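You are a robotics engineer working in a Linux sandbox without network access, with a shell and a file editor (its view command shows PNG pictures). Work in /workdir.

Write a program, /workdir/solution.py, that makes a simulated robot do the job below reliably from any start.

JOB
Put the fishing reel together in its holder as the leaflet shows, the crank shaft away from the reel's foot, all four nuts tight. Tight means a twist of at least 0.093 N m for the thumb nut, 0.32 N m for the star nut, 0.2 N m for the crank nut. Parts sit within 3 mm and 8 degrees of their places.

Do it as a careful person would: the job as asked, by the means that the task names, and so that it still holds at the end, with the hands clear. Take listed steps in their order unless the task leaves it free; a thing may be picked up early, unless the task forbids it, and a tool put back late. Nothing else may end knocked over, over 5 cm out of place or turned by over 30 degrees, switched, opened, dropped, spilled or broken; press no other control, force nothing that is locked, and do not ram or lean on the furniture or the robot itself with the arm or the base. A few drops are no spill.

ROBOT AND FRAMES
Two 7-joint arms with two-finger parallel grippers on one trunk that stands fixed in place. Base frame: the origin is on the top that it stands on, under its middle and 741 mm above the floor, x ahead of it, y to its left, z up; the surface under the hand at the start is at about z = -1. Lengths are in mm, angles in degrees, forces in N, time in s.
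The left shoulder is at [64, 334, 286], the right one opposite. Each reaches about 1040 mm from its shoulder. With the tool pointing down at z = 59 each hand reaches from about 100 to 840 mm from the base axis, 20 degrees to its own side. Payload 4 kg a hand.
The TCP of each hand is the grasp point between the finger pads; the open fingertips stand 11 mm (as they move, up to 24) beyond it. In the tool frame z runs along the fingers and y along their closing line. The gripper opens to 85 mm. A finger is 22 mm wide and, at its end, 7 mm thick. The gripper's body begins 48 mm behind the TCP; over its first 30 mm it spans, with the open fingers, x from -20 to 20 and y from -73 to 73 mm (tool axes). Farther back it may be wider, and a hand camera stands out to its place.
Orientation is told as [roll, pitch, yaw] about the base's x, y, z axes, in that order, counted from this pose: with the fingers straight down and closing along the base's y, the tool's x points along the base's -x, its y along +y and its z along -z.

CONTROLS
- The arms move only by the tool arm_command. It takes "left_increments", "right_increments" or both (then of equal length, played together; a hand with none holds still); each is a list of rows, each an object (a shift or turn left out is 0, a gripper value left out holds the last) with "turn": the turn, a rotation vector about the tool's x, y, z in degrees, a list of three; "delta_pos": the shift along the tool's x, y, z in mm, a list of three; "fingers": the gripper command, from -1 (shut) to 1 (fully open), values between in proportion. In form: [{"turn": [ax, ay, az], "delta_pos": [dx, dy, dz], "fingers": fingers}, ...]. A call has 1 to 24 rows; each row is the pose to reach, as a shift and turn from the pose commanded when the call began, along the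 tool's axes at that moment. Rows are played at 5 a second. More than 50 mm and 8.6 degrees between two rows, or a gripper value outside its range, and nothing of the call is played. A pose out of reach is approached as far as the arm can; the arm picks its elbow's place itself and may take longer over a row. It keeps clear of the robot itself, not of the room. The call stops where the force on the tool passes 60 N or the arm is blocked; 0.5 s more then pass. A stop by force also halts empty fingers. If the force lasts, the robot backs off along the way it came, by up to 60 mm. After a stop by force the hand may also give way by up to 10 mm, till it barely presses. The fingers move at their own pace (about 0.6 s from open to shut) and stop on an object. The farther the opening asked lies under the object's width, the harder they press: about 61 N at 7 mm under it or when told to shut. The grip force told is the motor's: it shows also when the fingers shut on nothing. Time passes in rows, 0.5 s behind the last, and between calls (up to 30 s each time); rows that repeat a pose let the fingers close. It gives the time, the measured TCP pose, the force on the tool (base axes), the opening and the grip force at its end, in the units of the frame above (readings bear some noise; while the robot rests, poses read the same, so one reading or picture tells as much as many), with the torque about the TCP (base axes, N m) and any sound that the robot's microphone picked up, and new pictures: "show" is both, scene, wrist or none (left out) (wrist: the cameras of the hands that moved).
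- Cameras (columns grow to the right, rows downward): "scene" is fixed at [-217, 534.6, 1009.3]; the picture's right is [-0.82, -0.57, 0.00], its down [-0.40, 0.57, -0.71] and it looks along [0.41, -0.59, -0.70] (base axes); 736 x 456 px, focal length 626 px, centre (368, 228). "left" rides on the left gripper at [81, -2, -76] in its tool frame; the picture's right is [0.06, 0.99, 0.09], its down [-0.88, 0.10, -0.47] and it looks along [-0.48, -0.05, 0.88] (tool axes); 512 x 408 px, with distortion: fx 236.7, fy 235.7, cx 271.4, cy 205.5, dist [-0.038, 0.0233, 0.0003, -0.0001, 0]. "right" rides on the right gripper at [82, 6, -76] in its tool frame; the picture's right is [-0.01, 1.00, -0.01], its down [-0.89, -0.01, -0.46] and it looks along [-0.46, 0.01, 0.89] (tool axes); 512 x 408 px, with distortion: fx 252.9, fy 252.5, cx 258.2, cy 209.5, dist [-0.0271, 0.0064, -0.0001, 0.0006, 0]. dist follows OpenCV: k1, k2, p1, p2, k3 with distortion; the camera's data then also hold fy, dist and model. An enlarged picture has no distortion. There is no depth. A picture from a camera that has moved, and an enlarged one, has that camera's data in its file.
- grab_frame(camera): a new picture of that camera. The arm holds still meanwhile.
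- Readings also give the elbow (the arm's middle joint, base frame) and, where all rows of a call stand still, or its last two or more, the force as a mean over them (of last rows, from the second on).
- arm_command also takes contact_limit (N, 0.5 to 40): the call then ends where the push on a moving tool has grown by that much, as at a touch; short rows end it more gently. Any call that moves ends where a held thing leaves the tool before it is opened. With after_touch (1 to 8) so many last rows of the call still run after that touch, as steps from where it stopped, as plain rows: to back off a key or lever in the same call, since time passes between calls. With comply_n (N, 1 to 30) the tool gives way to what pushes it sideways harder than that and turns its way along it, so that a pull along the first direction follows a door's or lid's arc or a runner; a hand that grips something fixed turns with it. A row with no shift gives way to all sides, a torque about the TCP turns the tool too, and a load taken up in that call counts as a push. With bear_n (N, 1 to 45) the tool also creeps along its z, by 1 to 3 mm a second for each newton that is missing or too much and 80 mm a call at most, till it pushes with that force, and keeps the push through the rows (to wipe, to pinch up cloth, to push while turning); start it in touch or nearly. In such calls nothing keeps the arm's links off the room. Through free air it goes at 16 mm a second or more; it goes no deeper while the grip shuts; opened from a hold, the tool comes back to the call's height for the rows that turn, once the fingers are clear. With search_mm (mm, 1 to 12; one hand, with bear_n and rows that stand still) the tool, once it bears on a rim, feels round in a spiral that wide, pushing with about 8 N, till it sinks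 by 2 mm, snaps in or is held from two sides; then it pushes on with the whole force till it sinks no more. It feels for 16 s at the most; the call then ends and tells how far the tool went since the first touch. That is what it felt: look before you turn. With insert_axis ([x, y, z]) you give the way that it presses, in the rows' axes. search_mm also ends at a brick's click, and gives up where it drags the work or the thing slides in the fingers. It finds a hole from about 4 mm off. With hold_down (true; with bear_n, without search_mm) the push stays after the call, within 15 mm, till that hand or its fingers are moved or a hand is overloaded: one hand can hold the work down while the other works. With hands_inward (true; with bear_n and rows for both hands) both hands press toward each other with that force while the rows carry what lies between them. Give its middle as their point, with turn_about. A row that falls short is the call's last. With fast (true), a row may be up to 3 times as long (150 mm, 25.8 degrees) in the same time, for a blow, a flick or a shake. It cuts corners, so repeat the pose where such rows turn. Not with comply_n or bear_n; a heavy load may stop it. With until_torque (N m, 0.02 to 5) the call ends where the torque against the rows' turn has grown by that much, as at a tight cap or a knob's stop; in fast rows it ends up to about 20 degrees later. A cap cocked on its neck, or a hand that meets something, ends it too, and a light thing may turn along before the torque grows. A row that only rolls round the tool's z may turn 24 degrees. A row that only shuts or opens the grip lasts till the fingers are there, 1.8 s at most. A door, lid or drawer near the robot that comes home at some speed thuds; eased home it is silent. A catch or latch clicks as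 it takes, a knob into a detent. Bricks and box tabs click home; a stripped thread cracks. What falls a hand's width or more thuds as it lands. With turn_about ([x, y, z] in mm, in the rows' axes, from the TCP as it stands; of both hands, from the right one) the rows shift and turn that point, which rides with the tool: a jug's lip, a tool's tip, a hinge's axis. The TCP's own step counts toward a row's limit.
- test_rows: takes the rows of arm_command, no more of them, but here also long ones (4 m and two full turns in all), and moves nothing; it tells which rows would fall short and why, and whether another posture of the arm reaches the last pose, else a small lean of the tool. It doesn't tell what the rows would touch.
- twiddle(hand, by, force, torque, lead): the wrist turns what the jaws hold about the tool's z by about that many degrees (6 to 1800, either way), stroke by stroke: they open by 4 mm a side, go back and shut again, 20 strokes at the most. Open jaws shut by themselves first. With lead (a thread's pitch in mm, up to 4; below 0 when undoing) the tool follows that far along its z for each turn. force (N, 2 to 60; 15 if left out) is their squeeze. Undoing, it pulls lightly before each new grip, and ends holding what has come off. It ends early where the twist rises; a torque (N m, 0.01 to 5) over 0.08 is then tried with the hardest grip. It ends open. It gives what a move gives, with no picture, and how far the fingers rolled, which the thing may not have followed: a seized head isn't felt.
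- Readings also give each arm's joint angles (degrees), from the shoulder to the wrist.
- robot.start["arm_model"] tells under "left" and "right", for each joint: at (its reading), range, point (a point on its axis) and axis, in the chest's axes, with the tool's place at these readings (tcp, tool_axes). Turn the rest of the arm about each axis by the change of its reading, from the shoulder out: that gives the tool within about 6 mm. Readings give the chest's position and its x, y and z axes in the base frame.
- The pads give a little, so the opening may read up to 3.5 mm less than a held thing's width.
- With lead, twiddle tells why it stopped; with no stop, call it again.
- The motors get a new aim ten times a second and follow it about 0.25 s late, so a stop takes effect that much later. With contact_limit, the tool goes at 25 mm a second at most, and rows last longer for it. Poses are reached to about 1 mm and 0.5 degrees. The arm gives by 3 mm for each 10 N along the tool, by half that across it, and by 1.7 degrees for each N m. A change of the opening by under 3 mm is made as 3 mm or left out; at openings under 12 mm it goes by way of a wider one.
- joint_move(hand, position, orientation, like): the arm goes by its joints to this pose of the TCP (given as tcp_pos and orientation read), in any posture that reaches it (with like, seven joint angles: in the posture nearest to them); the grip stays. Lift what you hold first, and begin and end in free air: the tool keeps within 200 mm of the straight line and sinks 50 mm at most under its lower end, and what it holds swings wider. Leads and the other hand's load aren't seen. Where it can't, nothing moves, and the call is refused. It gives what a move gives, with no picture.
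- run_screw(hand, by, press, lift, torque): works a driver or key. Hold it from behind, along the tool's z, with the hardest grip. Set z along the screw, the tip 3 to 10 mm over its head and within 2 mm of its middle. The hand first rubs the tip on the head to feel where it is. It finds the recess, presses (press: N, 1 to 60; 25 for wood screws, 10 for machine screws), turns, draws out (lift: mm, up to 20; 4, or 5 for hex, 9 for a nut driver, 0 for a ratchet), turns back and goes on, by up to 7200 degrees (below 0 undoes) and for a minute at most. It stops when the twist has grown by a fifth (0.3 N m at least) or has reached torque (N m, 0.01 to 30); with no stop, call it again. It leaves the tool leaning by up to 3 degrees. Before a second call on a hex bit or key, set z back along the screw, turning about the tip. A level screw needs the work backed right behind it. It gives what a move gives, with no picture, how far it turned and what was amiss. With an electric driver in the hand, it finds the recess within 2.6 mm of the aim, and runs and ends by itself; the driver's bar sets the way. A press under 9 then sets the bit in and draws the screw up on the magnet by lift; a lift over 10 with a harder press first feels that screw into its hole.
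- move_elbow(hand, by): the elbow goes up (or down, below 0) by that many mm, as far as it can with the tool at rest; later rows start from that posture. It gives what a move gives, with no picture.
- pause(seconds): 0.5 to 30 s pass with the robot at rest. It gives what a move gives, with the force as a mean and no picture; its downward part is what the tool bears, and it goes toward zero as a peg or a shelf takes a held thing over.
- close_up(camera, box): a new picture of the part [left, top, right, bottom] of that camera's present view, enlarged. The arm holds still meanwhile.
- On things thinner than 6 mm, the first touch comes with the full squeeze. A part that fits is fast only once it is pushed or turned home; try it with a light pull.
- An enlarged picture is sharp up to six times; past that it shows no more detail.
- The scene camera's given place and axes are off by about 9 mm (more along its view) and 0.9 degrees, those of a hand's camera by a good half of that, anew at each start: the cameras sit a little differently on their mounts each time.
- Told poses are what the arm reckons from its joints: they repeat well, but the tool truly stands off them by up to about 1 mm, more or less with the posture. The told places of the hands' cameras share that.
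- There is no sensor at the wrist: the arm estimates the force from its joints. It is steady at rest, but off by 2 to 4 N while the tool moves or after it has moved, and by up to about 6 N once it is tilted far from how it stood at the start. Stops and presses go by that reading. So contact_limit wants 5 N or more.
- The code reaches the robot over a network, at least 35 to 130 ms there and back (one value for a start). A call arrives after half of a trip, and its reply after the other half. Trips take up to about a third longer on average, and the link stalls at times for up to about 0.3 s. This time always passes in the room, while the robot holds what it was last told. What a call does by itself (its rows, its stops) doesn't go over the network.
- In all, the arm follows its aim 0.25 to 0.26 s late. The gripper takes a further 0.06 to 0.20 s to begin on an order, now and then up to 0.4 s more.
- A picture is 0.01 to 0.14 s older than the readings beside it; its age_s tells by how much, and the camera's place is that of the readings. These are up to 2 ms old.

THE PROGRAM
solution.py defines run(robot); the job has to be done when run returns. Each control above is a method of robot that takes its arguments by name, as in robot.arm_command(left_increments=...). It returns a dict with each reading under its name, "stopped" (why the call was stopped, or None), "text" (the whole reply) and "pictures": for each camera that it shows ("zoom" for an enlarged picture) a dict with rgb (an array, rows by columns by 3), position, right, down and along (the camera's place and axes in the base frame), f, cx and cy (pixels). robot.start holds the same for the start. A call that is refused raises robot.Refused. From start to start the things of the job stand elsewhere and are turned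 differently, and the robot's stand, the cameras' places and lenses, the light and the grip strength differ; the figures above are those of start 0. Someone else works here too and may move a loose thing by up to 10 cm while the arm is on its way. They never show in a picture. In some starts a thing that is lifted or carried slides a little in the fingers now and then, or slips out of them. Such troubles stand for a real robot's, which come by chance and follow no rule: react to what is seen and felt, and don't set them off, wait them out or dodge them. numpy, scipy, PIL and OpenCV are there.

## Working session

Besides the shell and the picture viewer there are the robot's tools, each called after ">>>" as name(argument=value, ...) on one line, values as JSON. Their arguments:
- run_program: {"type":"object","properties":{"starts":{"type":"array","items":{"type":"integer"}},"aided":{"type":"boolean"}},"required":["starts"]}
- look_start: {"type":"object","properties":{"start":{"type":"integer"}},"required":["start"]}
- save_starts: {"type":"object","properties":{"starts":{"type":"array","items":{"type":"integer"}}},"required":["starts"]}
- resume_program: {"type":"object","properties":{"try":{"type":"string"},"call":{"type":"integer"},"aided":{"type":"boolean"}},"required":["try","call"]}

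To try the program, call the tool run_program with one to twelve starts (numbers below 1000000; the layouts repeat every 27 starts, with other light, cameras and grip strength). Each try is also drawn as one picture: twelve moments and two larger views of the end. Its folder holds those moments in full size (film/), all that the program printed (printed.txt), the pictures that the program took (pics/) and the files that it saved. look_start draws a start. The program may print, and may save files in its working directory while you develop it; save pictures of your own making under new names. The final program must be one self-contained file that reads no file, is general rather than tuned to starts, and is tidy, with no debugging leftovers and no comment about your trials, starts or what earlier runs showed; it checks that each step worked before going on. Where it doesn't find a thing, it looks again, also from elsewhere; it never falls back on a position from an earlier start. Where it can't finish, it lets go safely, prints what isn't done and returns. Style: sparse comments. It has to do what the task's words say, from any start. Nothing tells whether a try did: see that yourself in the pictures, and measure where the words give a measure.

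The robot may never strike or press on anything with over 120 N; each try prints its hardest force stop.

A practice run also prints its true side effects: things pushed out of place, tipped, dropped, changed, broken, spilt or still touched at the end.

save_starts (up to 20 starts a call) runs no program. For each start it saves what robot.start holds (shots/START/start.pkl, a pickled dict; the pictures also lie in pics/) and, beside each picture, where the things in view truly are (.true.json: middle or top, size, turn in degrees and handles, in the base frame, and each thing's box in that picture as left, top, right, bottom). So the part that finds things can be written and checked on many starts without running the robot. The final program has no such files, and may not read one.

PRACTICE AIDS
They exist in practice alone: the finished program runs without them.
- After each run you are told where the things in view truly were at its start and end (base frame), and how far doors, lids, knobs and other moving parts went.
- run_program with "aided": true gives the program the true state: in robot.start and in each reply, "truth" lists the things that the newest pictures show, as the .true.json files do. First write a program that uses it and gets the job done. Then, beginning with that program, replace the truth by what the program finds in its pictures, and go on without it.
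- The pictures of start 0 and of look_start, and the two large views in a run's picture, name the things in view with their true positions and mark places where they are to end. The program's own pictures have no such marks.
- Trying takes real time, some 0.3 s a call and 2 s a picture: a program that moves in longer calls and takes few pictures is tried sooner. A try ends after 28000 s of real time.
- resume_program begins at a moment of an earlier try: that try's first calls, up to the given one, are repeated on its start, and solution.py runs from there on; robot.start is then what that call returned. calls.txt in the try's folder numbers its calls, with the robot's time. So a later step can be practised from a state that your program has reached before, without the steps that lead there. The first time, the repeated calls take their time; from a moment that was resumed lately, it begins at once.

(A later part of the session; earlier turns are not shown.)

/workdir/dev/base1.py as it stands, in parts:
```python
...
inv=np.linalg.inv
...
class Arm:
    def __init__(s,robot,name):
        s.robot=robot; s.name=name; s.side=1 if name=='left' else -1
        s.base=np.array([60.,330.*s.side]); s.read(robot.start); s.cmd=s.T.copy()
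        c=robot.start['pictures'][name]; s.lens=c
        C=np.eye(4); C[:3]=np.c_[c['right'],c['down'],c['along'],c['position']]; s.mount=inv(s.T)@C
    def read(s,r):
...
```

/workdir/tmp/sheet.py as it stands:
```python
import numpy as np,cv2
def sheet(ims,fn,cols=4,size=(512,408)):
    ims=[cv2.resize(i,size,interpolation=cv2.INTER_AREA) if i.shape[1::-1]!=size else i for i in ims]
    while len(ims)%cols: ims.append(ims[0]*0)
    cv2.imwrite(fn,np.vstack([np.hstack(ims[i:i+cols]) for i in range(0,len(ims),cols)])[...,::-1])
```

View /workdir/tmp/a.png

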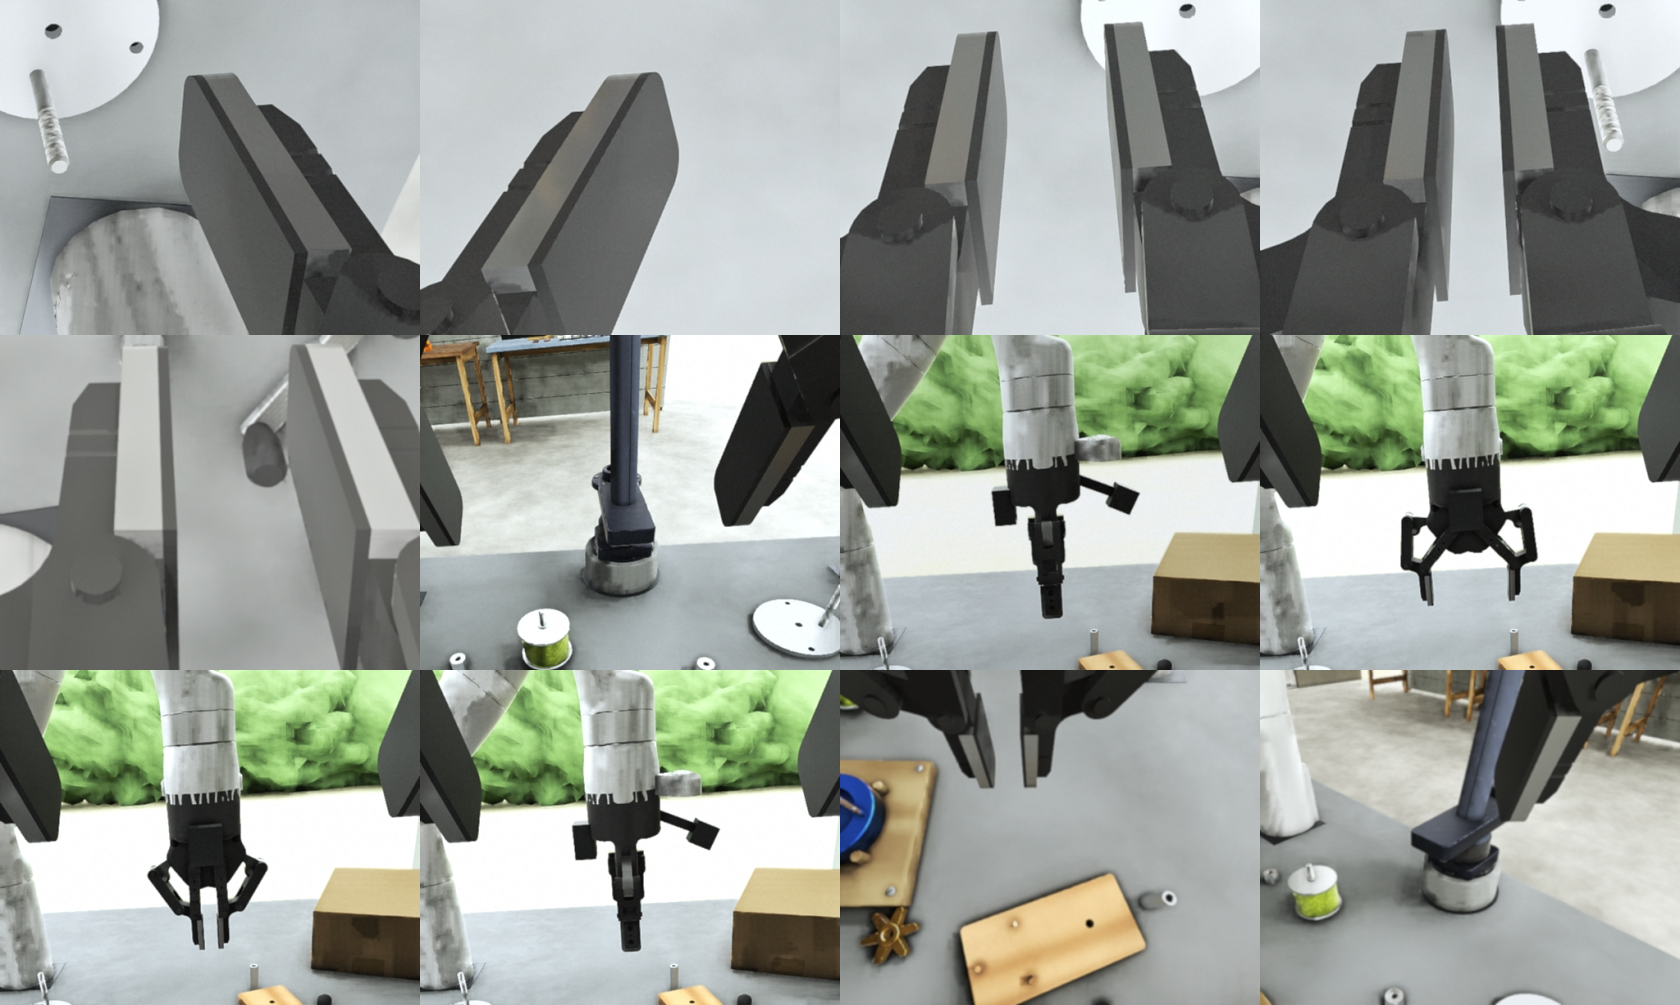

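>>> run_program(starts=[44,36], aided=true)

```text
start 44: the program ran to its end; ended at 443 s after 260 calls; force stops 0; side effects: none; picture: runs/008_start44/film.png
truly, at the start (base frame, mm): spacer pillar middle [441.0, 245.0, 20.0], turned -157.0 degrees; spacer pillar middle [467.0, -83.0, 20.0], turned 126.0 degrees; spacer pillar middle [499.0, -73.0, 20.0], turned 92.0 degrees; line spool middle [157.0, -102.0, 35.0], turned 151.0 degrees; bridge plate middle [132.0, 186.0, 32.0], turned 173.0 degrees; small gear middle [459.0, -402.0, 6.0], turned 128.0 degrees; large gear middle [405.0, -249.0, 4.0], turned 113.0 degrees; drag collar middle [448.0, -325.0, 9.0], turned 11.0 degrees; gear cover middle [268.0, -346.0, 13.0], turned 142.0 degrees; double crank middle [236.0, -224.0, 15.0], turned -136.0 degrees; thumb nut middle [190.0, 64.0, 7.0], turned -11.0 degrees; thumb nut middle [164.0, -202.0, 7.0], turned -53.0 degrees; star nut middle [458.0, 4.0, 6.0], turned -76.0 degrees; crank nut middle [530.0, 186.0, 8.0], turned -155.0 degrees; reel frame middle [357.0, -64.0, 64.0], turned -92.0 degrees; fishing line carton middle [664.0, -538.0, 40.0], turned -85.0 degrees
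truly, at the end (base frame, mm): spacer pillar middle [441.0, 245.0, 20.0], turned -157.0 degrees; spacer pillar middle [467.0, -83.0, 20.0], turned 126.0 degrees; spacer pillar middle [499.0, -73.0, 20.0], turned 92.0 degrees; line spool middle [157.0, -102.0, 35.0], turned 151.0 degrees; bridge plate middle [132.0, 186.0, 32.0], turned 173.0 degrees; large gear middle [405.0, -249.0, 4.0], turned 113.0 degrees; drag collar middle [448.0, -325.0, 9.0], turned 11.0 degrees; gear cover middle [268.0, -346.0, 13.0], turned 142.0 degrees; double crank middle [236.0, -224.0, 15.0], turned -136.0 degrees; thumb nut middle [221.0, 1.0, 7.0], turned -11.0 degrees; thumb nut middle [164.0, -202.0, 7.0], turned -53.0 degrees; star nut middle [458.0, 4.0, 6.0], turned -76.0 degrees; crank nut middle [530.0, 186.0, 8.0], turned -155.0 degrees; reel frame middle [357.0, -64.0, 64.0], turned -92.0 degrees; spool block middle [468.0, 147.0, 13.0], turned -73.0 degrees; leaflet middle [689.0, -101.0, 132.0], turned -96.0 degrees

start 36: the program crashed; ended at 0 s after 0 calls; force stops 0; side effects: none; picture: runs/008_start36/film.png
truly, at the start (base frame, mm): spacer pillar middle [443.0, -89.0, 12.0], turned -162.0 degrees; spacer pillar middle [482.0, 56.0, 12.0], turned -97.0 degrees; spacer pillar middle [489.0, 239.0, 12.0], turned 121.0 degrees; line spool middle [450.0, -203.0, 27.0], turned 140.0 degrees; bridge plate middle [381.0, 344.0, 24.0], turned -16.0 degrees; small gear middle [219.0, 198.0, -2.0], turned 77.0 degrees; drag collar middle [194.0, -106.0, 2.0], turned -24.0 degrees; gear cover middle [391.0, -369.0, 6.0], turned -75.0 degrees; double crank middle [257.0, -171.0, 8.0], turned 47.0 degrees; thumb nut middle [525.0, 54.0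, -1.0], turned 83.0 degrees; thumb nut middle [261.0, 92.0, -1.0], turned 82.0 degrees; star nut middle [459.0, 9.0, -2.0], turned 88.0 degrees; crank nut middle [343.0, 96.0, 1.0], turned -64.0 degrees; leaflet middle [661.0, 64.0, 125.0], turned -80.0 degrees; fishing line carton middle [717.0, -491.0, 32.0], turned -91.0 degrees; spool block middle [417.0, 162.0, 5.0], turned -86.0 degrees
truly, at the end (base frame, mm): spacer pillar middle [443.0, -89.0, 12.0], turned -162.0 degrees; spacer pillar middle [482.0, 56.0, 12.0], turned -97.0 degrees; spacer pillar middle [489.0, 239.0, 12.0], turned 121.0 degrees; line spool middle [450.0, -203.0, 27.0], turned 140.0 degrees; bridge plate middle [381.0, 344.0, 24.0], turned -16.0 degrees; small gear middle [219.0, 198.0, -2.0], turned 77.0 degrees; drag collar middle [194.0, -106.0, 2.0], turned -24.0 degrees; gear cover middle [391.0, -369.0, 6.0], turned -75.0 degrees; double crank middle [257.0, -171.0, 8.0], turned 47.0 degrees; thumb nut middle [525.0, 54.0, -1.0], turned 83.0 degrees; thumb nut middle [261.0, 92.0, -1.0], turned 82.0 degrees; star nut middle [459.0, 9.0, -2.0], turned 88.0 degrees; crank nut middle [343.0, 96.0, 1.0], turned -64.0 degrees; leaflet middle [661.0, 64.0, 125.0], turned -80.0 degrees; fishing line carton middle [717.0, -491.0, 32.0], turned -91.0 degrees; spool block middle [417.0, 162.0, 5.0], turned -86.0 degrees
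Traceback (most recent call last):
  File "solution.py", line 58, in run
    fr=[t for t in T if t['name']=='reel frame'][0]; zt=fr['foot_top_z'][0]-16
       ~~~~~~~~~~~~~~~~~~~~~~~~~~~~~~~~~~~~~~~~~^^^
IndexError: list index out of range
```

```bash
cd /workdir; cp runs/008_start44/geo.pkl tmp/geo44.pkl; cp runs/007_start17/geo.pkl tmp/geo17.pkl; cp runs/007_start9/geo.pkl tmp/geo9.pkl; grep -cE "^(short|STOP)" runs/008_start44/log.txt
mkdir -p src; cat > src/a_geometry.py <<'E'
"""Puts the fishing reel together in its holder, in the order of the leaflet.

Parts are found and measured by fitting their edges to the hand cameras' pictures.
Lengths are in mm, angles in degrees; poses are 4 x 4 matrices in the base frame.
"""
from functools import cached_property

import cv2
import numpy as np
from numpy.linalg import inv, norm
from scipy.spatial.transform import Rotation


# ---------------------------------------------------------------- geometry

def pose(shift=(0, 0, 0), turn=(0, 0, 0)):
    T = np.eye(4)
    T[:3, :3] = cv2.Rodrigues(np.radians(np.array(turn, float)))[0]
    T[:3, 3] = shift
    return T


def rz(angle):
    return pose(turn=(0, 0, angle))


def ry(angle):
    return pose(turn=(0, angle, 0))


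def rx(angle):
    return pose(turn=(angle, 0, 0))


def up(height):
    return pose((0, 0, height))


def apply(T, points):
    return np.asarray(points) @ T[:3, :3].T + T[:3, 3]


def turn_of(T):
    return Rotation.from_matrix(T[:3, :3]).as_rotvec(degrees=True)


def wrap(angle, period=360):
    return (angle + period / 2) % period - period / 2


def bearing(v):
    return np.degrees(np.arctan2(v[1], v[0]))


def heading(angle):
    return np.array([np.cos(np.radians(angle)), np.sin(np.radians(angle)), 0 * angle]).T


def unit(v):
    return v / np.maximum(norm(v, axis=-1, keepdims=True), 1e-9)


def swing(a, b):
    """The shortest turn that takes direction a to direction b."""
    axis = np.cross(a, b)
    return unit(axis) * np.degrees(np.arctan2(norm(axis), np.dot(a, b)))


Z = np.array([0., 0., 1.])
DOWN = ry(180)


def tool(place, yaw, tilt=0):
    """A tool pose whose camera faces along yaw; a positive tilt raises the camera."""
    return pose(place) @ rz(yaw) @ ry(tilt) @ DOWN
E
cat > src/b_shape.py <<'E'
from a_geometry import *  #DEV


# ---------------------------------------------------------------- shapes

class Shape:
    """A rigid thing as edges that a picture shows and solids that hide them."""
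    SKIN = 0.06

    def __init__(self):
        self.rings, self.walls, self.lines, self.tubes, self.prisms = [], [], [], [], []

    def ring(self, r, z, at=(0, 0)):
        self.rings.append((*at, z, r))
        return self

    def wall(self, r0, z0, r1, z1, at=(0, 0)):
        self.walls.append((*at, r0, z0, r1, z1))
        return self

    def outline(self, corners, z):
        self.lines += [((*a, z), (*b, z)) for a, b in zip(corners, np.roll(corners, -1, 0))]
        return self

    def tube(self, r, z0, z1, bore=0, chamfer=0, mouth=0, at=(0, 0)):
        for z, inward in ((z0, 1), (z1, -1)):
            self.ring(r - chamfer, z, at)
            if chamfer:
                self.ring(r, z + inward * chamfer, at)
            if bore:
                self.ring(bore + mouth, z, at)
            if mouth:
                self.ring(bore, z + inward * mouth, at)
        self.tubes.append((*at, bore + mouth, r - chamfer, z0, z1))
        if chamfer or mouth:
            self.tubes.append((*at, bore, r, z0 + max(chamfer, mouth), z1 - max(chamfer, mouth)))
        return self.wall(r, z0 + chamfer, r, z1 - chamfer, at)

    def prism(self, corners, z0, z1, edges=True):
        """Corners run counterclockwise round a convex outline."""
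        corners = np.array(corners, float)
        side = unit((np.roll(corners, -1, 0) - corners) @ [[0, -1], [1, 0]])
        normals = np.vstack([np.c_[side, np.zeros(len(side))], Z, -Z])
        self.prisms.append((normals, np.r_[(side * corners).sum(1), z1, -z0]))
        if edges:
            self.outline(corners, z0).outline(corners, z1)
            self.lines += [((*c, z0), (*c, z1)) for c in corners]
        return self

    def box(self, x0, x1, y0, y1, z0, z1, edges=True):
        return self.prism([(x0, y0), (x1, y0), (x1, y1), (x0, y1)], z0, z1, edges)

    def hides(self, eye, points, margin=-SKIN):
        ray = eye - points
        hidden = np.zeros(len(points), bool)
        if self.tubes:
            x, y, inner, outer, z0, z1 = np.array(self.tubes).T[:, :, None]
            rise = np.where(abs(ray[:, 2]) < 1e-6, 1e-6, ray[:, 2])
            a, b = (z0 - margin - points[:, 2]) / rise, (z1 + margin - points[:, 2]) / rise
            first, last = np.minimum(a, b).clip(0, 1), np.maximum(a, b).clip(0, 1)
            dx, dy = points[:, 0] - x, points[:, 1] - y
            nearest = -(dx * ray[:, 0] + dy * ray[:, 1]) / (ray[:, 0] ** 2 + ray[:, 1] ** 2 + 1e-9)
            r0, r1, r2 = (np.hypot(dx + t * ray[:, 0], dy + t * ray[:, 1])
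                          for t in (nearest.clip(first, last), first, last))
            in_wall = (inner == 0) | (np.maximum(r1, r2) > inner - margin)
            hidden = ((last > first) & (r0 < outer + margin) & in_wall).any(0)
        for normals, offsets in self.prisms:
            rate = ray @ normals.T + 1e-9
            t = (offsets + margin - points @ normals.T) / rate
            hidden |= np.where(rate < 0, t, 0).max(1).clip(0) < np.where(rate > 0, t, 1).min(1).clip(None, 1)
        return hidden

    def edges(self, eye, spacing):
        """Points on the edges that are seen from eye, and the edges' directions there."""
        points, tangents, lines = [], [], list(self.lines)
        for x, y, z, r in self.rings:
            count = max(8, int(2 * np.pi * r / spacing))
            out = heading(np.arange(count) * 360 / count + 37 * r)
            points.append([x, y, z] + r * out)
            tangents.append(out[:, [1, 0, 2]] * [-1, 1, 0])
        for x, y, r0, z0, r1, z1 in self.walls:
            toward = eye[:2] - [x, y]
            cosine = (r0 + (r1 - r0) * (eye[2] - z0) / (z1 - z0)) / (norm(toward) + 1e-9)
            for sign in (1, -1) if abs(cosine) < 1 else ():
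                out = heading(bearing(toward) + sign * np.degrees(np.arccos(cosine)))
                lines.append(([x, y, z0] + r0 * out, [x, y, z1] + r1 * out))
        if lines:
            a, b = np.array(lines, float).transpose(1, 0, 2)
            seen_length = norm(np.cross(b - a, unit(eye - a)), axis=1)
            counts = np.ceil(seen_length / spacing - 0.15).astype(int)
            which = np.repeat(np.arange(len(a)), counts)
            share = (np.arange(len(which)) - (np.cumsum(counts) - counts)[which] + 0.5) / counts[which]
            points.append(a[which] + share[:, None] * (b - a)[which])
            tangents.append(unit(b - a)[which])
        points, tangents = np.vstack(points), np.vstack(tangents)
        seen = ~self.hides(eye, points)
        return points[seen], tangents[seen]
E
cat > src/d_vision.py <<'E'
from b_shape import *  #DEV


# ---------------------------------------------------------------- pictures

def camera_pose(picture):
    T = np.eye(4)
    T[:3] = np.c_[picture["right"], picture["down"], picture["along"], picture["position"]]
    T[:3, :3] = Rotation.from_matrix(T[:3, :3]).as_matrix()
    return T


def sample(image, uv):
    uv = np.asarray(uv, np.float32)
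    flat = uv.reshape(len(uv), -1, 2)
    out = [cv2.remap(image, flat[i:i + 30000], None, cv2.INTER_LINEAR, borderMode=cv2.BORDER_REPLICATE)
           for i in range(0, len(flat), 30000)]
    return np.concatenate(out).reshape(uv.shape[:-1] + image.shape[2:])


class View:
    """An enlarged picture; screens are the (shape, pose) pairs known to stand in it."""

    def __init__(self, picture, correction=np.eye(4)):
        self.rgb, self.f = picture["rgb"], picture["f"]
        self.centre = np.array([picture["cx"], picture["cy"]])
        self.told = camera_pose(picture)
        self.T = self.told @ correction
        self.screens = []

    @property
    def eye(self):
        return self.T[:3, 3]

    def pixels(self, local):
        return self.centre + self.f * local[..., :2] / np.maximum(local[..., 2:], 1)

    def project(self, points):
        return self.pixels(apply(inv(self.T), points))

    def inside(self, uv, border=3):
        return ((uv > border) & (uv < np.array(self.rgb.shape[1::-1]) - 1 - border)).all(-1)

    def shows(self, points):
        seen = self.inside(self.project(points))
        for shape, T in self.screens:
            back = inv(T)
            seen[seen] = ~shape.hides(apply(back, self.eye), apply(back, points[seen]), 0.4)
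        return seen

    def scale(self, point):
        """Millimetres to the pixel at that point."""
        return max(apply(inv(self.T), point)[2], 30) / self.f

    @cached_property
    def smooth(self):
        return cv2.GaussianBlur(self.rgb.astype(np.float32), (0, 0), 0.7)

    @cached_property
    def grain(self):
        steps = norm(self.smooth[::3, 2::3] - self.smooth[::3, :-2:3], axis=2) / 2
        return max(float(np.percentile(steps, 40)), 0.5)

    def crossings(self, uv, normal, reach):
        """Offsets and strengths of the picture's edges along each normal."""
        t = np.arange(-reach - 2, reach + 3)
        across = normal[:, ::-1] * [1, -1]
        line = uv[:, None] + t[:, None] * normal[:, None]
        a, b, c = (sample(self.smooth, line + k * across[:, None]) for k in (-1.3, 0, 1.3))
        profile = (a + b + c) / 3
        slope = norm(profile[:, 2:] - profile[:, :-2], axis=2) / 2
        skew = norm(c - a, axis=2)[:, 2:-2] / 2.6
        left, mid, right = slope[:, :-2], slope[:, 1:-1], slope[:, 2:]
        peak = (mid > left) & (mid >= right)
        strength = peak * mid ** 2 / (mid ** 2 + 6 * skew ** 2 + (3 * self.grain) ** 2)
        strength = np.maximum(strength - 0.15, 0) / 0.85
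        offset = t[2:-2] + peak * 0.5 * (right - left) / np.maximum(2 * mid - left - right, 1e-6)
        best = np.argsort(-strength, axis=1)[:, :6]
        return np.take_along_axis(offset, best, 1), np.take_along_axis(strength, best, 1)


def visible_edges(view, shape, T, spacing=5):
    """Edge points in the shape's frame, with their pixels and their normals in the picture."""
    points, tangents = shape.edges(apply(inv(T), view.eye), spacing * view.scale(T[:3, 3]))
    seen = view.shows(apply(T, points))
    points, tangents = points[seen], tangents[seen]
    uv = view.project(apply(T, points))
    along = unit(view.project(apply(T, points + 0.1 * tangents)) - uv)
    return points, uv, along[:, ::-1] * [1, -1]


def fit(pairs, placing, spread, reaches=(1.5, 0.6), start=None):
    """Finds the numbers x for which placing(x), a pose for each (view, shape) pair, best lays the
    shapes on the pictures' edges. Gives x, its uncertainty and the share of edges that are met."""
    spread = np.array(spread, float)
    x = np.zeros(len(spread)) if start is None else np.array(start, float)
    prior = np.diag(spread ** -2.)
    for reach in reaches:
        poses = placing(x)
        nudged = [placing(x + 0.01 * e) for e in np.eye(len(x))]
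        rows = []
        for i, (view, shape) in enumerate(pairs):
            points, uv, normal = visible_edges(view, shape, poses[i])
            if len(points):
                pixels = int(np.clip(reach / view.scale(poses[i][:3, 3]), 4, 60))
                rates = [((view.project(apply(T[i], points)) - uv) * normal).sum(1) / 0.01 for T in nudged]
                rows.append((np.array(rates).T, *view.crossings(uv, normal, pixels), np.full(len(uv), pixels)))
        if sum(len(r[0]) for r in rows) < 12:
            return x, spread, 0.
        J, offset, strength, pixels = (np.concatenate(c) for c in zip(*rows))
        step = np.zeros(len(x))
        for k in np.linspace(0, 1.2, 16).clip(0, 1):
            sigma = (pixels / 2.5) ** (1 - k)
            miss = offset - (J @ step)[:, None]
            pull = strength * np.exp(-0.5 * (miss / sigma[:, None]) ** 2)
            total = pull.sum(1)
            weight = 0.3 * total / (total + 0.2) / sigma ** 2
            H = J.T @ (J * weight[:, None]) + prior
            error = (pull * miss).sum(1) / (total + 1e-9)
            step += 1.3 * np.linalg.solve(H, J.T @ (weight * error) - prior @ (x + step))
        x = x + step
    met = (strength * np.exp(-0.5 * (miss / 1.3) ** 2)).max(1)
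    return x, np.sqrt(np.diag(inv(H))), float(met.mean())


def nudge(T, x):
    """T shifted and turned about its origin, along the base's axes."""
    return pose(T[:3, 3] + x[:3], x[3:6]) @ pose(-T[:3, 3]) @ T
E
cat > tmp/dv.py <<'E'
import sys,pickle; sys.path[:0]=['/workdir/src','/workdir/tmp']
from d_vision import *
from sheet import sheet
np.set_printoptions(precision=2,suppress=True,linewidth=170)
def draw(view,items,k=2,gamma=1.):
    im=cv2.resize((255*(view.rgb/255.)**gamma).astype('u1'),None,fx=k,fy=k,interpolation=cv2.INTER_CUBIC)
    for (shape,T),col in zip(items,[(255,0,0),(0,255,0),(255,0,255),(0,255,255)]*5):
        for u,v in visible_edges(view,shape,T,6)[1]:
            cv2.circle(im,(int(((u+.5)*k-.5)*16),int(((v+.5)*k-.5)*16)),14,col,-1,cv2.LINE_AA,4)
    return im
def ortho(view,T,z,half,s):
    g=(np.arange(int(2*half*s))+.5)/s-half
    X,Y=np.meshgrid(g,-g)
    return sample(view.rgb,view.project(apply(T,np.stack([X,Y,X*0+z],-1))))
E
cat > tmp/t1.py <<'E'
from dv import *
o=pickle.load(open('tmp/geo44.pkl','rb'))
P=[p for p in o['pics'] if p['tag']=='reel frame' and p['arm']=='right']
sheet([p['rgb'][::-1,::-1] for p in (P[0],P[1],P[2],P[3],P[7],P[8])],'tmp/a.png',3)
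print([(p['f'],p['position']) for p in P[7:]])
E
python3 tmp/t1.py
```

```text
14
[(626.8, array([392.2, -27.9, 264.1])), (528.5, array([ 426.9, -147.2,  196.3]))]
```

View /workdir/tmp/a.png

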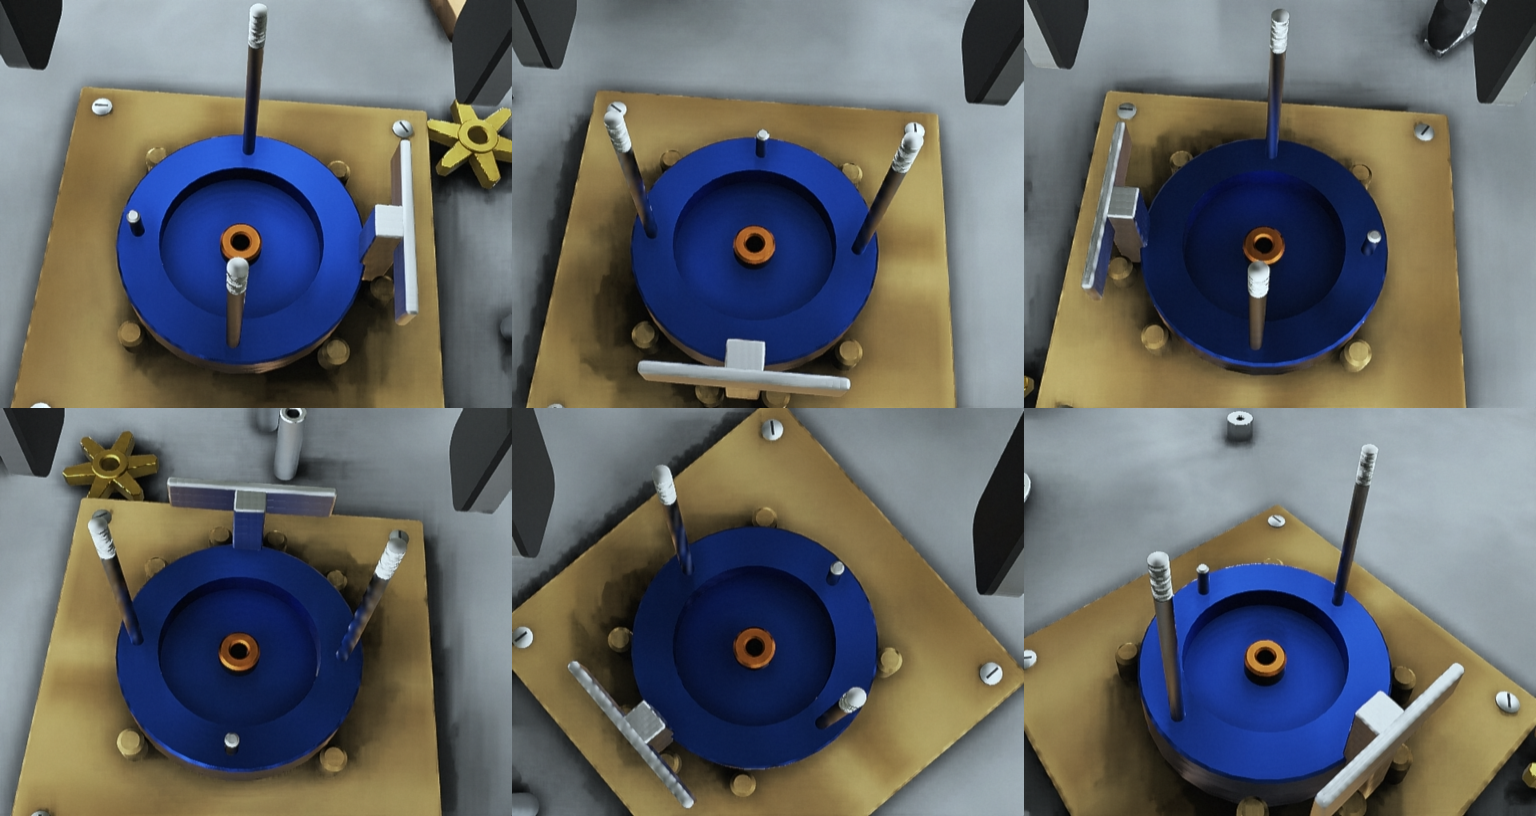

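```bash
cd /workdir; cat > tmp/t2.py <<'E'
from dv import *
from scipy.optimize import least_squares
o=pickle.load(open('tmp/geo44.pkl','rb'))
P=[p for p in o['pics'] if p['tag']=='reel frame' and p['arm']=='right']
V=[View(P[i]) for i in (0,1,2,3,7,8)]
pts={'bush':[(240,241),(754,242),(1264,243),(239,649),(754,646),(1265,655)],
'rodL':[(259,8),(914,138),(1259,269),(98,520),(856,696),(1369,450)],
'rodR':[(237,264),(614,114),(1280,14),(398,537),(662,470),(1158,557)],
'rodLb':[(249,150),(858,250),(1256,346),(137,641),(822,724),(1338,602)],
'rodRb':[(233,342),(651,234),(1272,155),(343,657),None,(1179,717)],
'pin':[(133,215),(763,134),(1374,236),(231,739),(837,567),(1202,568)],
'footL':[(406,141),(850,383),(1088,286),(170,481),(689,804),(1459,667)],
'footR':[(413,313),(639,366),(1121,123),(335,491),(572,664),(1320,789)],
'stemA':[(376,207),(765,342),(1133,218),(236,509),(665,725),(1380,692)],
'stemB':[(376,233),(728,339),(1138,190),(265,511),(645,701),(1359,709)],
's1':[(102,106),(916,129),None,(37,818),(992,673),(1276,521)],
's2':[(403,129),None,None,None,None,(1507,700)],
's3':[None,(617,108),(1424,132),None,(772,429),(1028,658)],
'peg1':[(129,333),None,None,(334,760),(765,516),(1127,652)],
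'peg2':[(337,351),(643,334),(1180,157),None,(618,639),(1252,808)],
'corner1':[(83,88),(937,112),None,None,None,(1277,507)],
'corner3':[None,(598,91),(1445,115),None,None,None],
'corner2':[(426,113),None,None,(83,498),None,None],
}
names=list(pts)
def res(x):
    r=[x[:3]/5,x[3:6]/.5]
    for i,v in enumerate(V):
        v.T=v.told@pose(x[:3],x[3:6]); h,w=v.rgb.shape[:2]
        for j,n in enumerate(names):
            q=pts[n][i]
            if q: r.append(v.project(x[6+3*j:9+3*j])-[w-1-(q[0]%512)*w/512,h-1-(q[1]-408*(i>2))*h/408])
    return np.concatenate(r)
s=least_squares(res,np.r_[np.zeros(6),np.tile([357,-64,50],len(names))],loss='soft_l1')
print(s.x[:6],np.std(s.fun)); X=dict(zip(names,s.x[6:].reshape(-1,3)))
yaw=bearing(X['rodR']-X['rodL']); T=pose([*X['bush'][:2],16])@rz(yaw); print(T[:3,3],yaw)
for n in names: print(n,apply(inv(T),X[n]))
E
python3 tmp/t2.py
```

```text
[-2.88  5.02 -1.01 -0.43 -0.34 -0.7 ] 1.3062084573357524
[352.34 -63.47  16.  ] -92.28484412863826
bush [ 0.    0.   23.05]
rodL [-37.03   0.11  97.16]
rodR [36.87  0.11 97.86]
rodLb [-37.82   0.01  23.58]
rodRb [37.29  0.17 23.41]
pin [ -0.05 -37.1   37.6 ]
footL [-29.91  52.37  49.64]
footR [29.56 52.52 50.02]
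stemA [-5.31 42.48 48.69]
stemB [ 4.62 42.34 49.62]
s1 [-64.88 -64.55   7.72]
s2 [-63.83  64.39   8.49]
s3 [ 64.18 -63.88   7.92]
peg1 [ 35.89 -36.21  17.12]
peg2 [35.84 36.08 19.08]
corner1 [-75.02 -75.59   5.03]
corner3 [ 74.89 -73.82   5.99]
corner2 [-75.67  75.77   4.41]
```

```bash
cd /workdir; cat >> tmp/dv.py <<'E'
from scipy.ndimage import maximum_filter
def grads(v):
    if not hasattr(v,'gx'):
        v.gx=cv2.Sobel(v.smooth,-1,1,0,ksize=1)/2; v.gy=cv2.Sobel(v.smooth,-1,0,1,ksize=1)/2
    return v.gx,v.gy
def evidence(v,P,tan):
    """thin edge evidence at 3D points P (...,3) with tangents"""
    gx,gy=grads(v); uv=v.project(P); t=unit(v.project(P+.1*tan)-uv); n=(t[...,::-1]*[1,-1]).astype('f4')
    g=[norm(sample(gx,uv+k*n)*n[...,:1]+sample(gy,uv+k*n)*n[...,1:],axis=-1) for k in (-1.2,0,1.2)]
    return np.maximum(g[1]-np.maximum(g[0],g[2]),0)/(g[1]+4*v.grain)*v.inside(uv)*3
def peaks(M,a,b,n=10):
    M=cv2.GaussianBlur(M,(0,0),.8)
    i,j=np.nonzero((M==maximum_filter(M,7))); o=np.argsort(-M[i,j])[:n]
    return ' '.join(f'({a[j[k]]:.2f},{b[i[k]]:.2f}):{M[i[k],j[k]]:.2f}' for k in o)
def ringmap(VT,at,rr,zz,step=.05,n=8,na=48):
    r=np.arange(*rr,step); z=np.arange(*zz,step*1.5); M=np.zeros((len(z),len(r)))
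    for q,(v,T) in enumerate(VT):
        out=heading(np.arange(na)*360/na+q*3.3); tan=(out[:,[1,0,2]]*[-1,1,0])@T[:3,:3].T
        P=np.array([*at,0])+r[None,:,None,None]*out+z[:,None,None,None]*Z
        M+=evidence(v,apply(T,P.reshape(-1,na,3)),tan).mean(-1).reshape(M.shape)/len(VT)
    return peaks(M,r,z,n)
def linemap(VT,axis,span,aa,bb,step=.05,n=6):
    """lines along axis; the two other coordinates are searched"""
    a=np.arange(*aa,step); b=np.arange(*bb,step); M=np.zeros((len(b),len(a))); e=np.eye(3); o=[k for k in range(3) if k!=axis]
    for v,T in VT:
        P=a[None,:,None,None]*e[o[0]]+b[:,None,None,None]*e[o[1]]+np.linspace(*span,8)[:,None]*e[axis]
        M+=evidence(v,apply(T,P.reshape(-1,8,3)),T[:3,axis]).mean(-1).reshape(M.shape)/len(VT)
    return peaks(M,a,b,n)
def rodfit(VT,at,r,z0,z1,full=None):
    s=Shape().wall(r,z0,r,z1)
    x,sd,q=fit([(v,s) for v,T in VT],lambda x:[T@pose([at[0]+x[0],at[1]+x[1],0])@np.diag([1+x[2]/r,1+x[2]/r,1,1]) for v,T in VT],[2,2,2],(1.2,.6,.4))
    return x+[*at,r],round(q,2)
E
cat > tmp/t3.py <<'E'
from dv import *
o=pickle.load(open('tmp/geo44.pkl','rb'))
P=[p for p in o['pics'] if p['tag']=='reel frame' and p['arm']=='right']
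V=[View(p,pose([-2.88,5.02,-1.01],[-0.43,-0.34,-0.7])) for p in P]
T=pose([352.34,-63.47,21])@rz(-92.28)
VT=[(v,T) for v in V]
print(ringmap(VT,(0,0),(0.5,10),(5,22),.15,5))
print(ringmap(VT,(0,0),(27,33),(5,22),.15,3))
print(ringmap(VT,(0,0),(42,49),(12,22),.15,3))
for at in ((37.5,0),(-37.5,0)): print(rodfit(VT,at,2.5,25,75))
E
time python3 tmp/t3.py
```

```text
(3.80,18.05):0.29 (6.80,17.82):0.28 (7.55,15.80):0.22 (3.35,16.25):0.21 (5.90,13.10):0.17
(29.40,19.62):0.29 (29.25,10.62):0.14 (28.65,16.02):0.11
(44.70,18.52):0.20 (43.95,20.10):0.15 (45.75,15.15):0.12
(array([37.43,  0.2 ,  2.15]), 0.52)
(array([-37.23,  -0.06,   2.25]), 0.76)
real	0m1.183s
user	0m1.232s
sys	0m0.243s
```

```bash
cd /workdir; cat > tmp/t4.py <<'E'
from dv import *
def frame():
    s=Shape().tube(45,0,18,29.5,1).tube(30,0,8).tube(7,8,17,2.9,.6,.8)
    for x in (-37.5,37.5): s.tube(2.25,18,94,at=(x,0))
    s.tube(2.2,18,32,at=(0,-37.5))
    return s
S=frame()
for st,arm in ((44,'right'),(44,'left'),(17,'right'),(17,'left'),(9,'right'),(9,'left')):
    o=pickle.load(open(f'tmp/geo{st}.pkl','rb'))
    fr=[t for t in o['truth'] if t['name']=='reel frame'][0]
    T0=pose(fr['centre'])@rz(fr['yaw'])@pose([0,-5,-48])
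    V=[View(p) for p in o['pics'] if p['tag']=='reel frame' and p['arm']==arm]
    def placing(x): return [v.told@inv(pose(x[6:9],x[9:12]))@inv(v.told)@nudge(T0,x) for v in V]
    x,sd,q=fit([(v,S) for v in V],placing,[1,1,.7,.2,.2,1,5,5,5,.5,.5,.5],(14,10,8,5,3,2,1,1))
    print(st,arm,x,round(q,2))
    T=nudge(T0,x); VT=[]
    for v in V:
        v.T=v.told@pose(x[6:9],x[9:12])
        y,sd,q=fit([(v,S)],lambda y:[nudge(T,y)],[.3,.3,.3,.01,.01,.05],(1,1))
        VT.append((v,nudge(T,y)))
        if st==44 and arm=='right': print('  ',y,q)
    pickle.dump((x,[t for v,t in VT]),open(f'tmp/cal{st}{arm}.pkl','wb'))
    print(' ',ringmap(VT,(0,0),(0.5,10),(5,22),.1,5))
    print(' ',ringmap(VT,(0,0),(27,33),(5,22),.1,3),ringmap(VT,(0,0),(42,49),(12,22),.1,3))
    print(' ',*[rodfit(VT,at,2.25,25,75) for at in ((37.5,0),(-37.5,0))],rodfit(VT,(0,-37.5),2.25,20,30))
    if st==44 and arm=='right': sheet([draw(v,[(S,t)])[::-1,::-1] for v,t in VT[7:]],'tmp/a.png',2,(900,717))
E
time python3 tmp/t4.py
```

```text
44 right [ 0.5   0.4   6.31  0.07 -0.07 -0.01 -2.99  6.18 -1.62 -0.08 -0.34 -0.83] 0.54
   [ 0.04  0.24 -0.15  0.   -0.   -0.  ] 0.7618239280361877
   [-0.07 -0.08 -0.22 -0.   -0.    0.  ] 0.6511734257591878
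   [ 0.12  0.01 -0.08  0.    0.    0.01] 0.6622064703069606
   [-0.15 -0.13 -0.17  0.    0.   -0.  ] 0.6365044358108201
   [-0.18  0.02  1.67 -0.   -0.    0.  ] 0.5706892158330426
   [ 2.06  0.    0.2  -0.    0.    0.01] 0.6054282661719624
   [-1.89  0.86 -0.8   0.   -0.   -0.  ] 0.49638187056823824
   [ 0.15  0.09  0.45  0.   -0.   -0.02] 0.6126523064095202
   [ 0.02 -0.01  0.11 -0.    0.    0.01] 0.6874711249413769
  (6.70,16.40):0.62 (3.90,16.40):0.57 (3.20,14.90):0.44 (7.60,14.45):0.40 (5.50,11.30):0.20
  (29.60,18.05):0.63 (29.50,8.60):0.23 (28.80,12.80):0.11 (45.00,16.65):0.35 (44.00,18.30):0.23 (46.80,13.50):0.12
  (array([37.36, -0.02,  2.2 ]), 0.63) (array([-37.35,   0.03,   2.24]), 0.82) (array([  0.04, -37.29,   2.14]), 0.5)
44 left [-0.38 -0.09  6.16 -0.05  0.13 -0.17  2.36  3.26  3.18  0.32  0.37  0.62] 0.55
  (6.70,16.40):0.55 (3.90,16.55):0.54 (3.30,14.75):0.41 (7.50,14.45):0.38 (5.40,12.65):0.22
  (29.60,18.05):0.55 (29.50,8.60):0.22 (28.50,11.45):0.12 (44.90,16.80):0.33 (44.00,18.30):0.24 (46.10,14.70):0.14
  (array([37.45, -0.1 ,  2.24]), 0.63) (array([-37.37,  -0.06,   2.23]), 0.79) (array([  0.08, -37.3 ,   2.13]), 0.45)
17 right [-0.6  -0.42  6.89 -0.19 -0.19  0.17  0.02  5.42 -1.46  0.92  0.11  0.03] 0.53
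  (6.70,16.55):0.45 (3.90,16.70):0.43 (3.20,14.75):0.42 (7.60,14.45):0.37 (5.50,11.30):0.17
  (29.60,17.90):0.53 (29.40,8.90):0.21 (28.40,20.30):0.14 (45.00,16.65):0.28 (44.00,18.30):0.21 (46.70,13.05):0.13
  (array([37.43,  0.13,  2.16]), 0.6) (array([-37.2 ,   0.15,   2.2 ]), 0.73) (array([  0.24, -37.33,   2.16]), 0.46)
17 left [ 0.26 -0.42  5.74 -0.21 -0.01  0.61 -2.73  8.82 14.25 -0.14  0.17 -0.61] 0.49
  (3.90,17.00):0.25 (6.80,16.70):0.23 (3.10,14.90):0.21 (7.60,14.60):0.20 (7.40,8.15):0.11
  (29.60,17.90):0.34 (29.40,9.05):0.14 (28.10,20.75):0.08 (45.00,16.65):0.18 (43.90,18.60):0.11 (46.60,13.65):0.08
  (array([37.33, -0.03,  2.22]), 0.58) (array([-37.15,  -0.05,   2.12]), 0.72) (array([ -0.04, -37.38,   2.18]), 0.42)
9 right [-0.75 -0.4   7.29 -0.04  0.07 -0.3   6.57  3.65 15.05 -0.13 -0.18  0.4 ] 0.5
  (6.70,16.40):0.63 (3.90,16.40):0.51 (3.30,14.75):0.43 (7.60,14.60):0.41 (7.50,8.15):0.20
  (29.60,17.90):0.47 (29.50,8.75):0.21 (27.30,21.95):0.12 (44.90,16.95):0.33 (44.00,18.15):0.26 (44.50,12.00):0.13
  (array([37.4 , -0.03,  2.22]), 0.67) (array([-37.35,   0.02,   2.22]), 0.72) (array([  0.04, -37.37,   2.18]), 0.47)
9 left [-0.97 -0.45  7.15  0.    0.13 -0.25  0.78  5.18  1.35  0.48  0.65  0.36] 0.52
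  (6.80,16.55):0.39 (3.90,16.70):0.33 (3.10,15.05):0.30 (7.60,14.45):0.29 (4.80,10.70):0.17
  (29.50,18.05):0.45 (29.50,8.60):0.20 (28.90,11.45):0.12 (44.90,16.80):0.27 (43.90,18.45):0.20 (46.50,13.80):0.14
  (array([37.46, -0.16,  2.19]), 0.55) (array([-37.39,  -0.07,   2.2 ]), 0.69) (array([  0.02, -37.34,   2.17]), 0.39)
real	0m13.560s
user	0m13.878s
sys	0m0.794s
```

View /workdir/tmp/a.png

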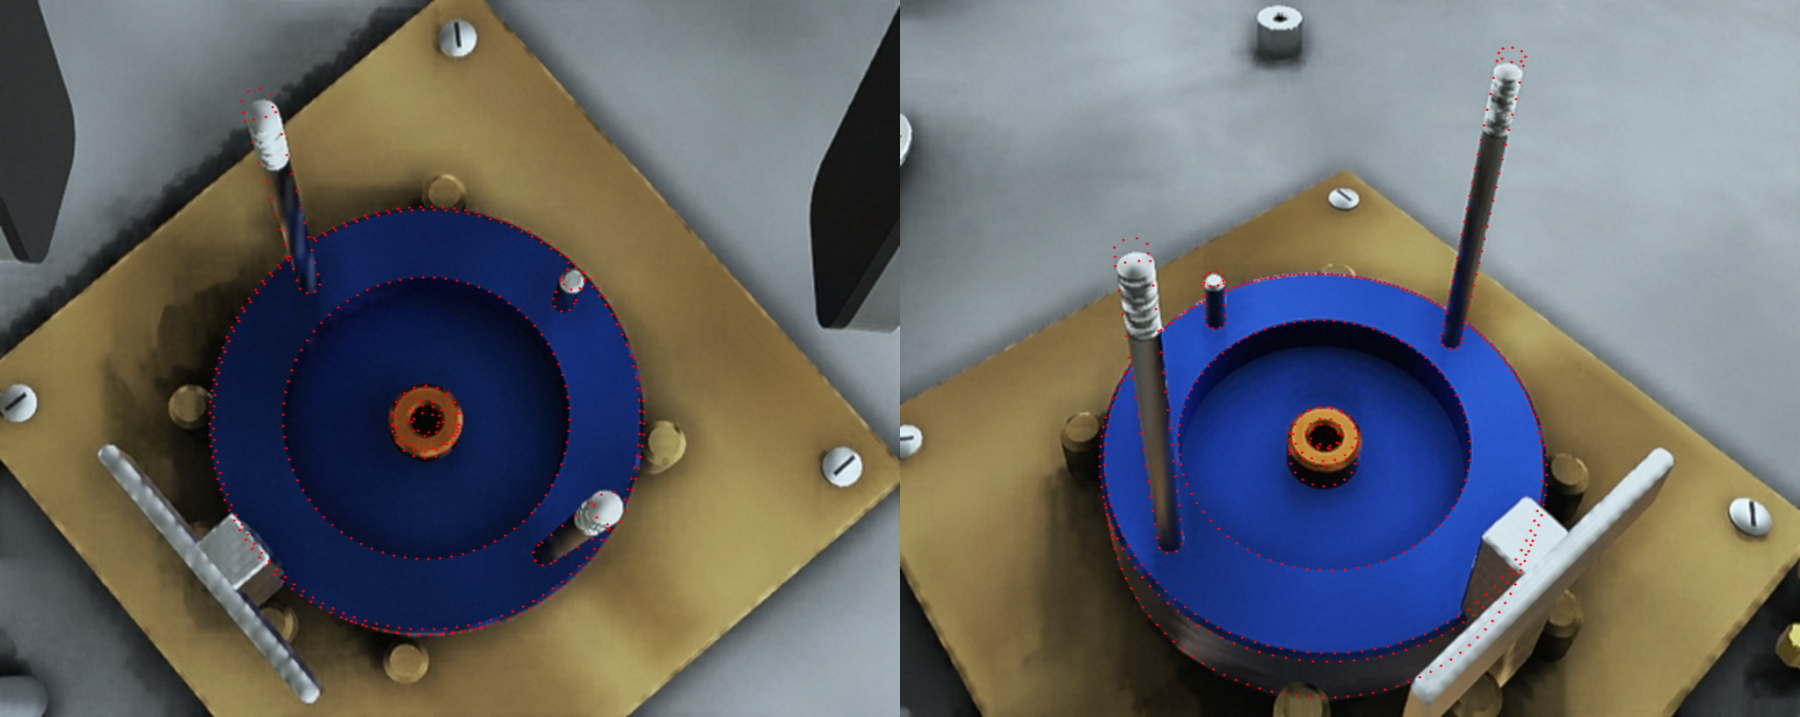

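```bash
cd /workdir; cat > tmp/t4.py <<'E'
from dv import *
def frame():
    s=Shape().tube(47,0,22,31,1.2).tube(31.5,0,12).tube(8,12,20,3.2,.8,.9)
    s.rings=[r for r in s.rings if r[3]!=31.5]; s.ring(31,12)
    for x in (-39,39): s.wall(2.4,22,2.4,82,at=(x,0)); s.tubes.append((x,0,0,2.4,22,96))
    s.tube(2.4,22,36,chamfer=.6,at=(0,-39))
    s.box(-5.5,5.5,44,55,5,52,False).box(-32,32,53,57,32,52,False)
    return s
S=frame()
if __name__=='__main__':
  ALL=[]
  for st,arm in ((44,'right'),(44,'left'),(17,'right'),(17,'left'),(9,'right'),(9,'left')):
    o=pickle.load(open(f'tmp/geo{st}.pkl','rb'))
    fr=[t for t in o['truth'] if t['name']=='reel frame'][0]
    T0=pose(fr['centre'])@rz(fr['yaw'])@pose([0,-5,-48])
    V=[View(p) for p in o['pics'] if p['tag']=='reel frame' and p['arm']==arm]
    def placing(x): return [v.told@inv(pose(x[6:9],x[9:12]))@inv(v.told)@nudge(T0,x) for v in V]
    x,sd,q=fit([(v,S) for v in V],placing,[1,1,1,.2,.2,1,5,5,5,.5,.5,.5],(14,10,8,5,3,2,1,1))
    print(st,arm,x,round(q,2))
    T=nudge(T0,x); VT=[]; Y=[]
    for v in V:
        v.T=v.told@pose(x[6:9],x[9:12])
        y,sd,q=fit([(v,S)],lambda y:[nudge(T,y)],[.5,.5,.5,.01,.01,.05],(1,1))
        VT.append((v,nudge(T,y))); Y.append(y[:3])
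    print('   ',np.abs(Y).max(1))
    pickle.dump((x,[t for v,t in VT]),open(f'tmp/cal{st}{arm}.pkl','wb')); ALL+=VT
  VT=ALL
  print(' ',ringmap(VT,(0,0),(0.5,10),(10,22),.1,5))
  print(' ',ringmap(VT,(0,0),(29,33),(10,24),.1,3),ringmap(VT,(0,0),(44,49),(-2,24),.1,4))
  print(' ',*[rodfit(VT,at,2.4,25,75) for at in ((39,0),(-39,0))],rodfit(VT,(0,-39),2.4,24,34),rodfit(VT,(39,0),2.4,84,94))
  print(' ',ringmap(VT,(39,0),(0.5,4),(90,100),.1,3),'|',ringmap(VT,(0,-39),(0.5,4),(30,42),.1,3))
  print('foot x-lines',linemap(VT,0,(-28,-10),(50,60),(25,58),.15))
  print('stem x-lines',linemap(VT,0,(-4,4),(40,50),(20,58),.15,3))
  print('stem y-lines',linemap(VT,1,(46,52),(3,9),(45,58),.15,3))
  print('foot z-lines',linemap(VT,2,(38,48),(28,36),(50,60),.15,4))
  print('holder',linemap(VT,0,(-60,60),(-85,-72),(-18,4),.15,4),linemap(VT,1,(-60,60),(72,85),(-18,4),.15,4),linemap(VT,0,(-60,60),(72,85),(-18,4),.15,2))
E
time python3 tmp/t4.py
```

```text
44 right [ 0.52  0.4  -2.75  0.02 -0.06 -0.02 -2.98  2.97 -6.3  -0.41 -0.27 -0.87] 0.65
    [0.37 0.14 0.15 0.16 0.17 0.12 0.2  0.59 0.14]
44 left [-0.36 -0.11 -3.05 -0.08  0.02  0.17  2.68 -0.2  -1.21 -0.08  0.32  0.28] 0.67
    [0.24 0.23 0.17 0.13 0.16 0.2  0.18 0.37 0.16]
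17 right [-0.66 -0.44 -2.17 -0.14  0.01  0.09  0.1   2.05 -6.07  0.52  0.17  0.07] 0.65
    [0.3  0.17 0.1  0.21 0.12 0.4  0.34 0.07 0.14]
17 left [ 0.29 -0.42 -3.33 -0.17 -0.01  0.3  -3.62  5.86 10.46 -0.43  0.19 -0.32] 0.63
    [0.23 0.13 0.47 0.15 0.16 0.24 0.21 0.26 0.41]
9 right [-0.76 -0.4  -1.57 -0.02  0.09 -0.19  6.83  0.88 11.31 -0.32 -0.16  0.28] 0.63
    [0.24 0.21 0.19 0.1  0.11 0.34 0.21 0.26 0.09]
9 left [-1.03 -0.5  -2.05 -0.02  0.01  0.17  1.07  1.69 -3.02  0.01  0.52  0.02] 0.65
    [0.21 0.25 0.21 0.22 0.08 0.1  0.12 0.2  0.09]
  (7.00,20.20):0.52 (4.10,20.35):0.46 (3.30,18.70):0.36 (8.00,18.55):0.34 (7.80,11.65):0.18
  (30.90,21.85):0.58 (30.80,12.25):0.22 (30.10,16.30):0.11 (46.90,20.80):0.35 (46.00,22.30):0.22 (47.10,4.00):0.17 (47.00,3.25):0.17
  (array([39.07, -0.01,  2.33]), 0.64) (array([-39.01,  -0.02,   2.29]), 0.77) (array([  0.02, -39.03,   2.27]), 0.44) (array([38.97,  0.03,  2.53]), 0.7)
  (2.50,97.35):0.30 (2.60,90.90):0.20 (2.60,91.95):0.20 | (2.40,34.95):0.49 (1.60,36.30):0.44 (0.80,31.65):0.15
foot x-lines (53.15,47.95):0.52 (53.15,34.90):0.30 (56.90,48.25):0.30 (54.35,48.70):0.27 (57.05,35.35):0.23 (52.70,50.50):0.21
stem x-lines (44.05,47.30):0.63 (44.95,47.90):0.45 (43.75,49.25):0.32
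stem y-lines (5.70,48.00):0.36 (3.90,51.45):0.13 (4.20,45.00):0.12
foot z-lines (31.00,53.15):0.22 (31.75,56.60):0.22 (31.90,53.60):0.21 (32.35,55.70):0.20
holder (-79.90,0.90):0.24 (-82.00,-5.25):0.11 (-83.50,-9.75):0.10 (-83.20,-8.85):0.10 (79.80,0.90):0.45 (77.70,3.90):0.22 (83.25,-3.75):0.15 (84.90,-5.85):0.15 (79.95,0.90):0.33 (81.75,-4.05):0.17
real	0m21.284s
user	0m21.853s
sys	0m1.519s
```

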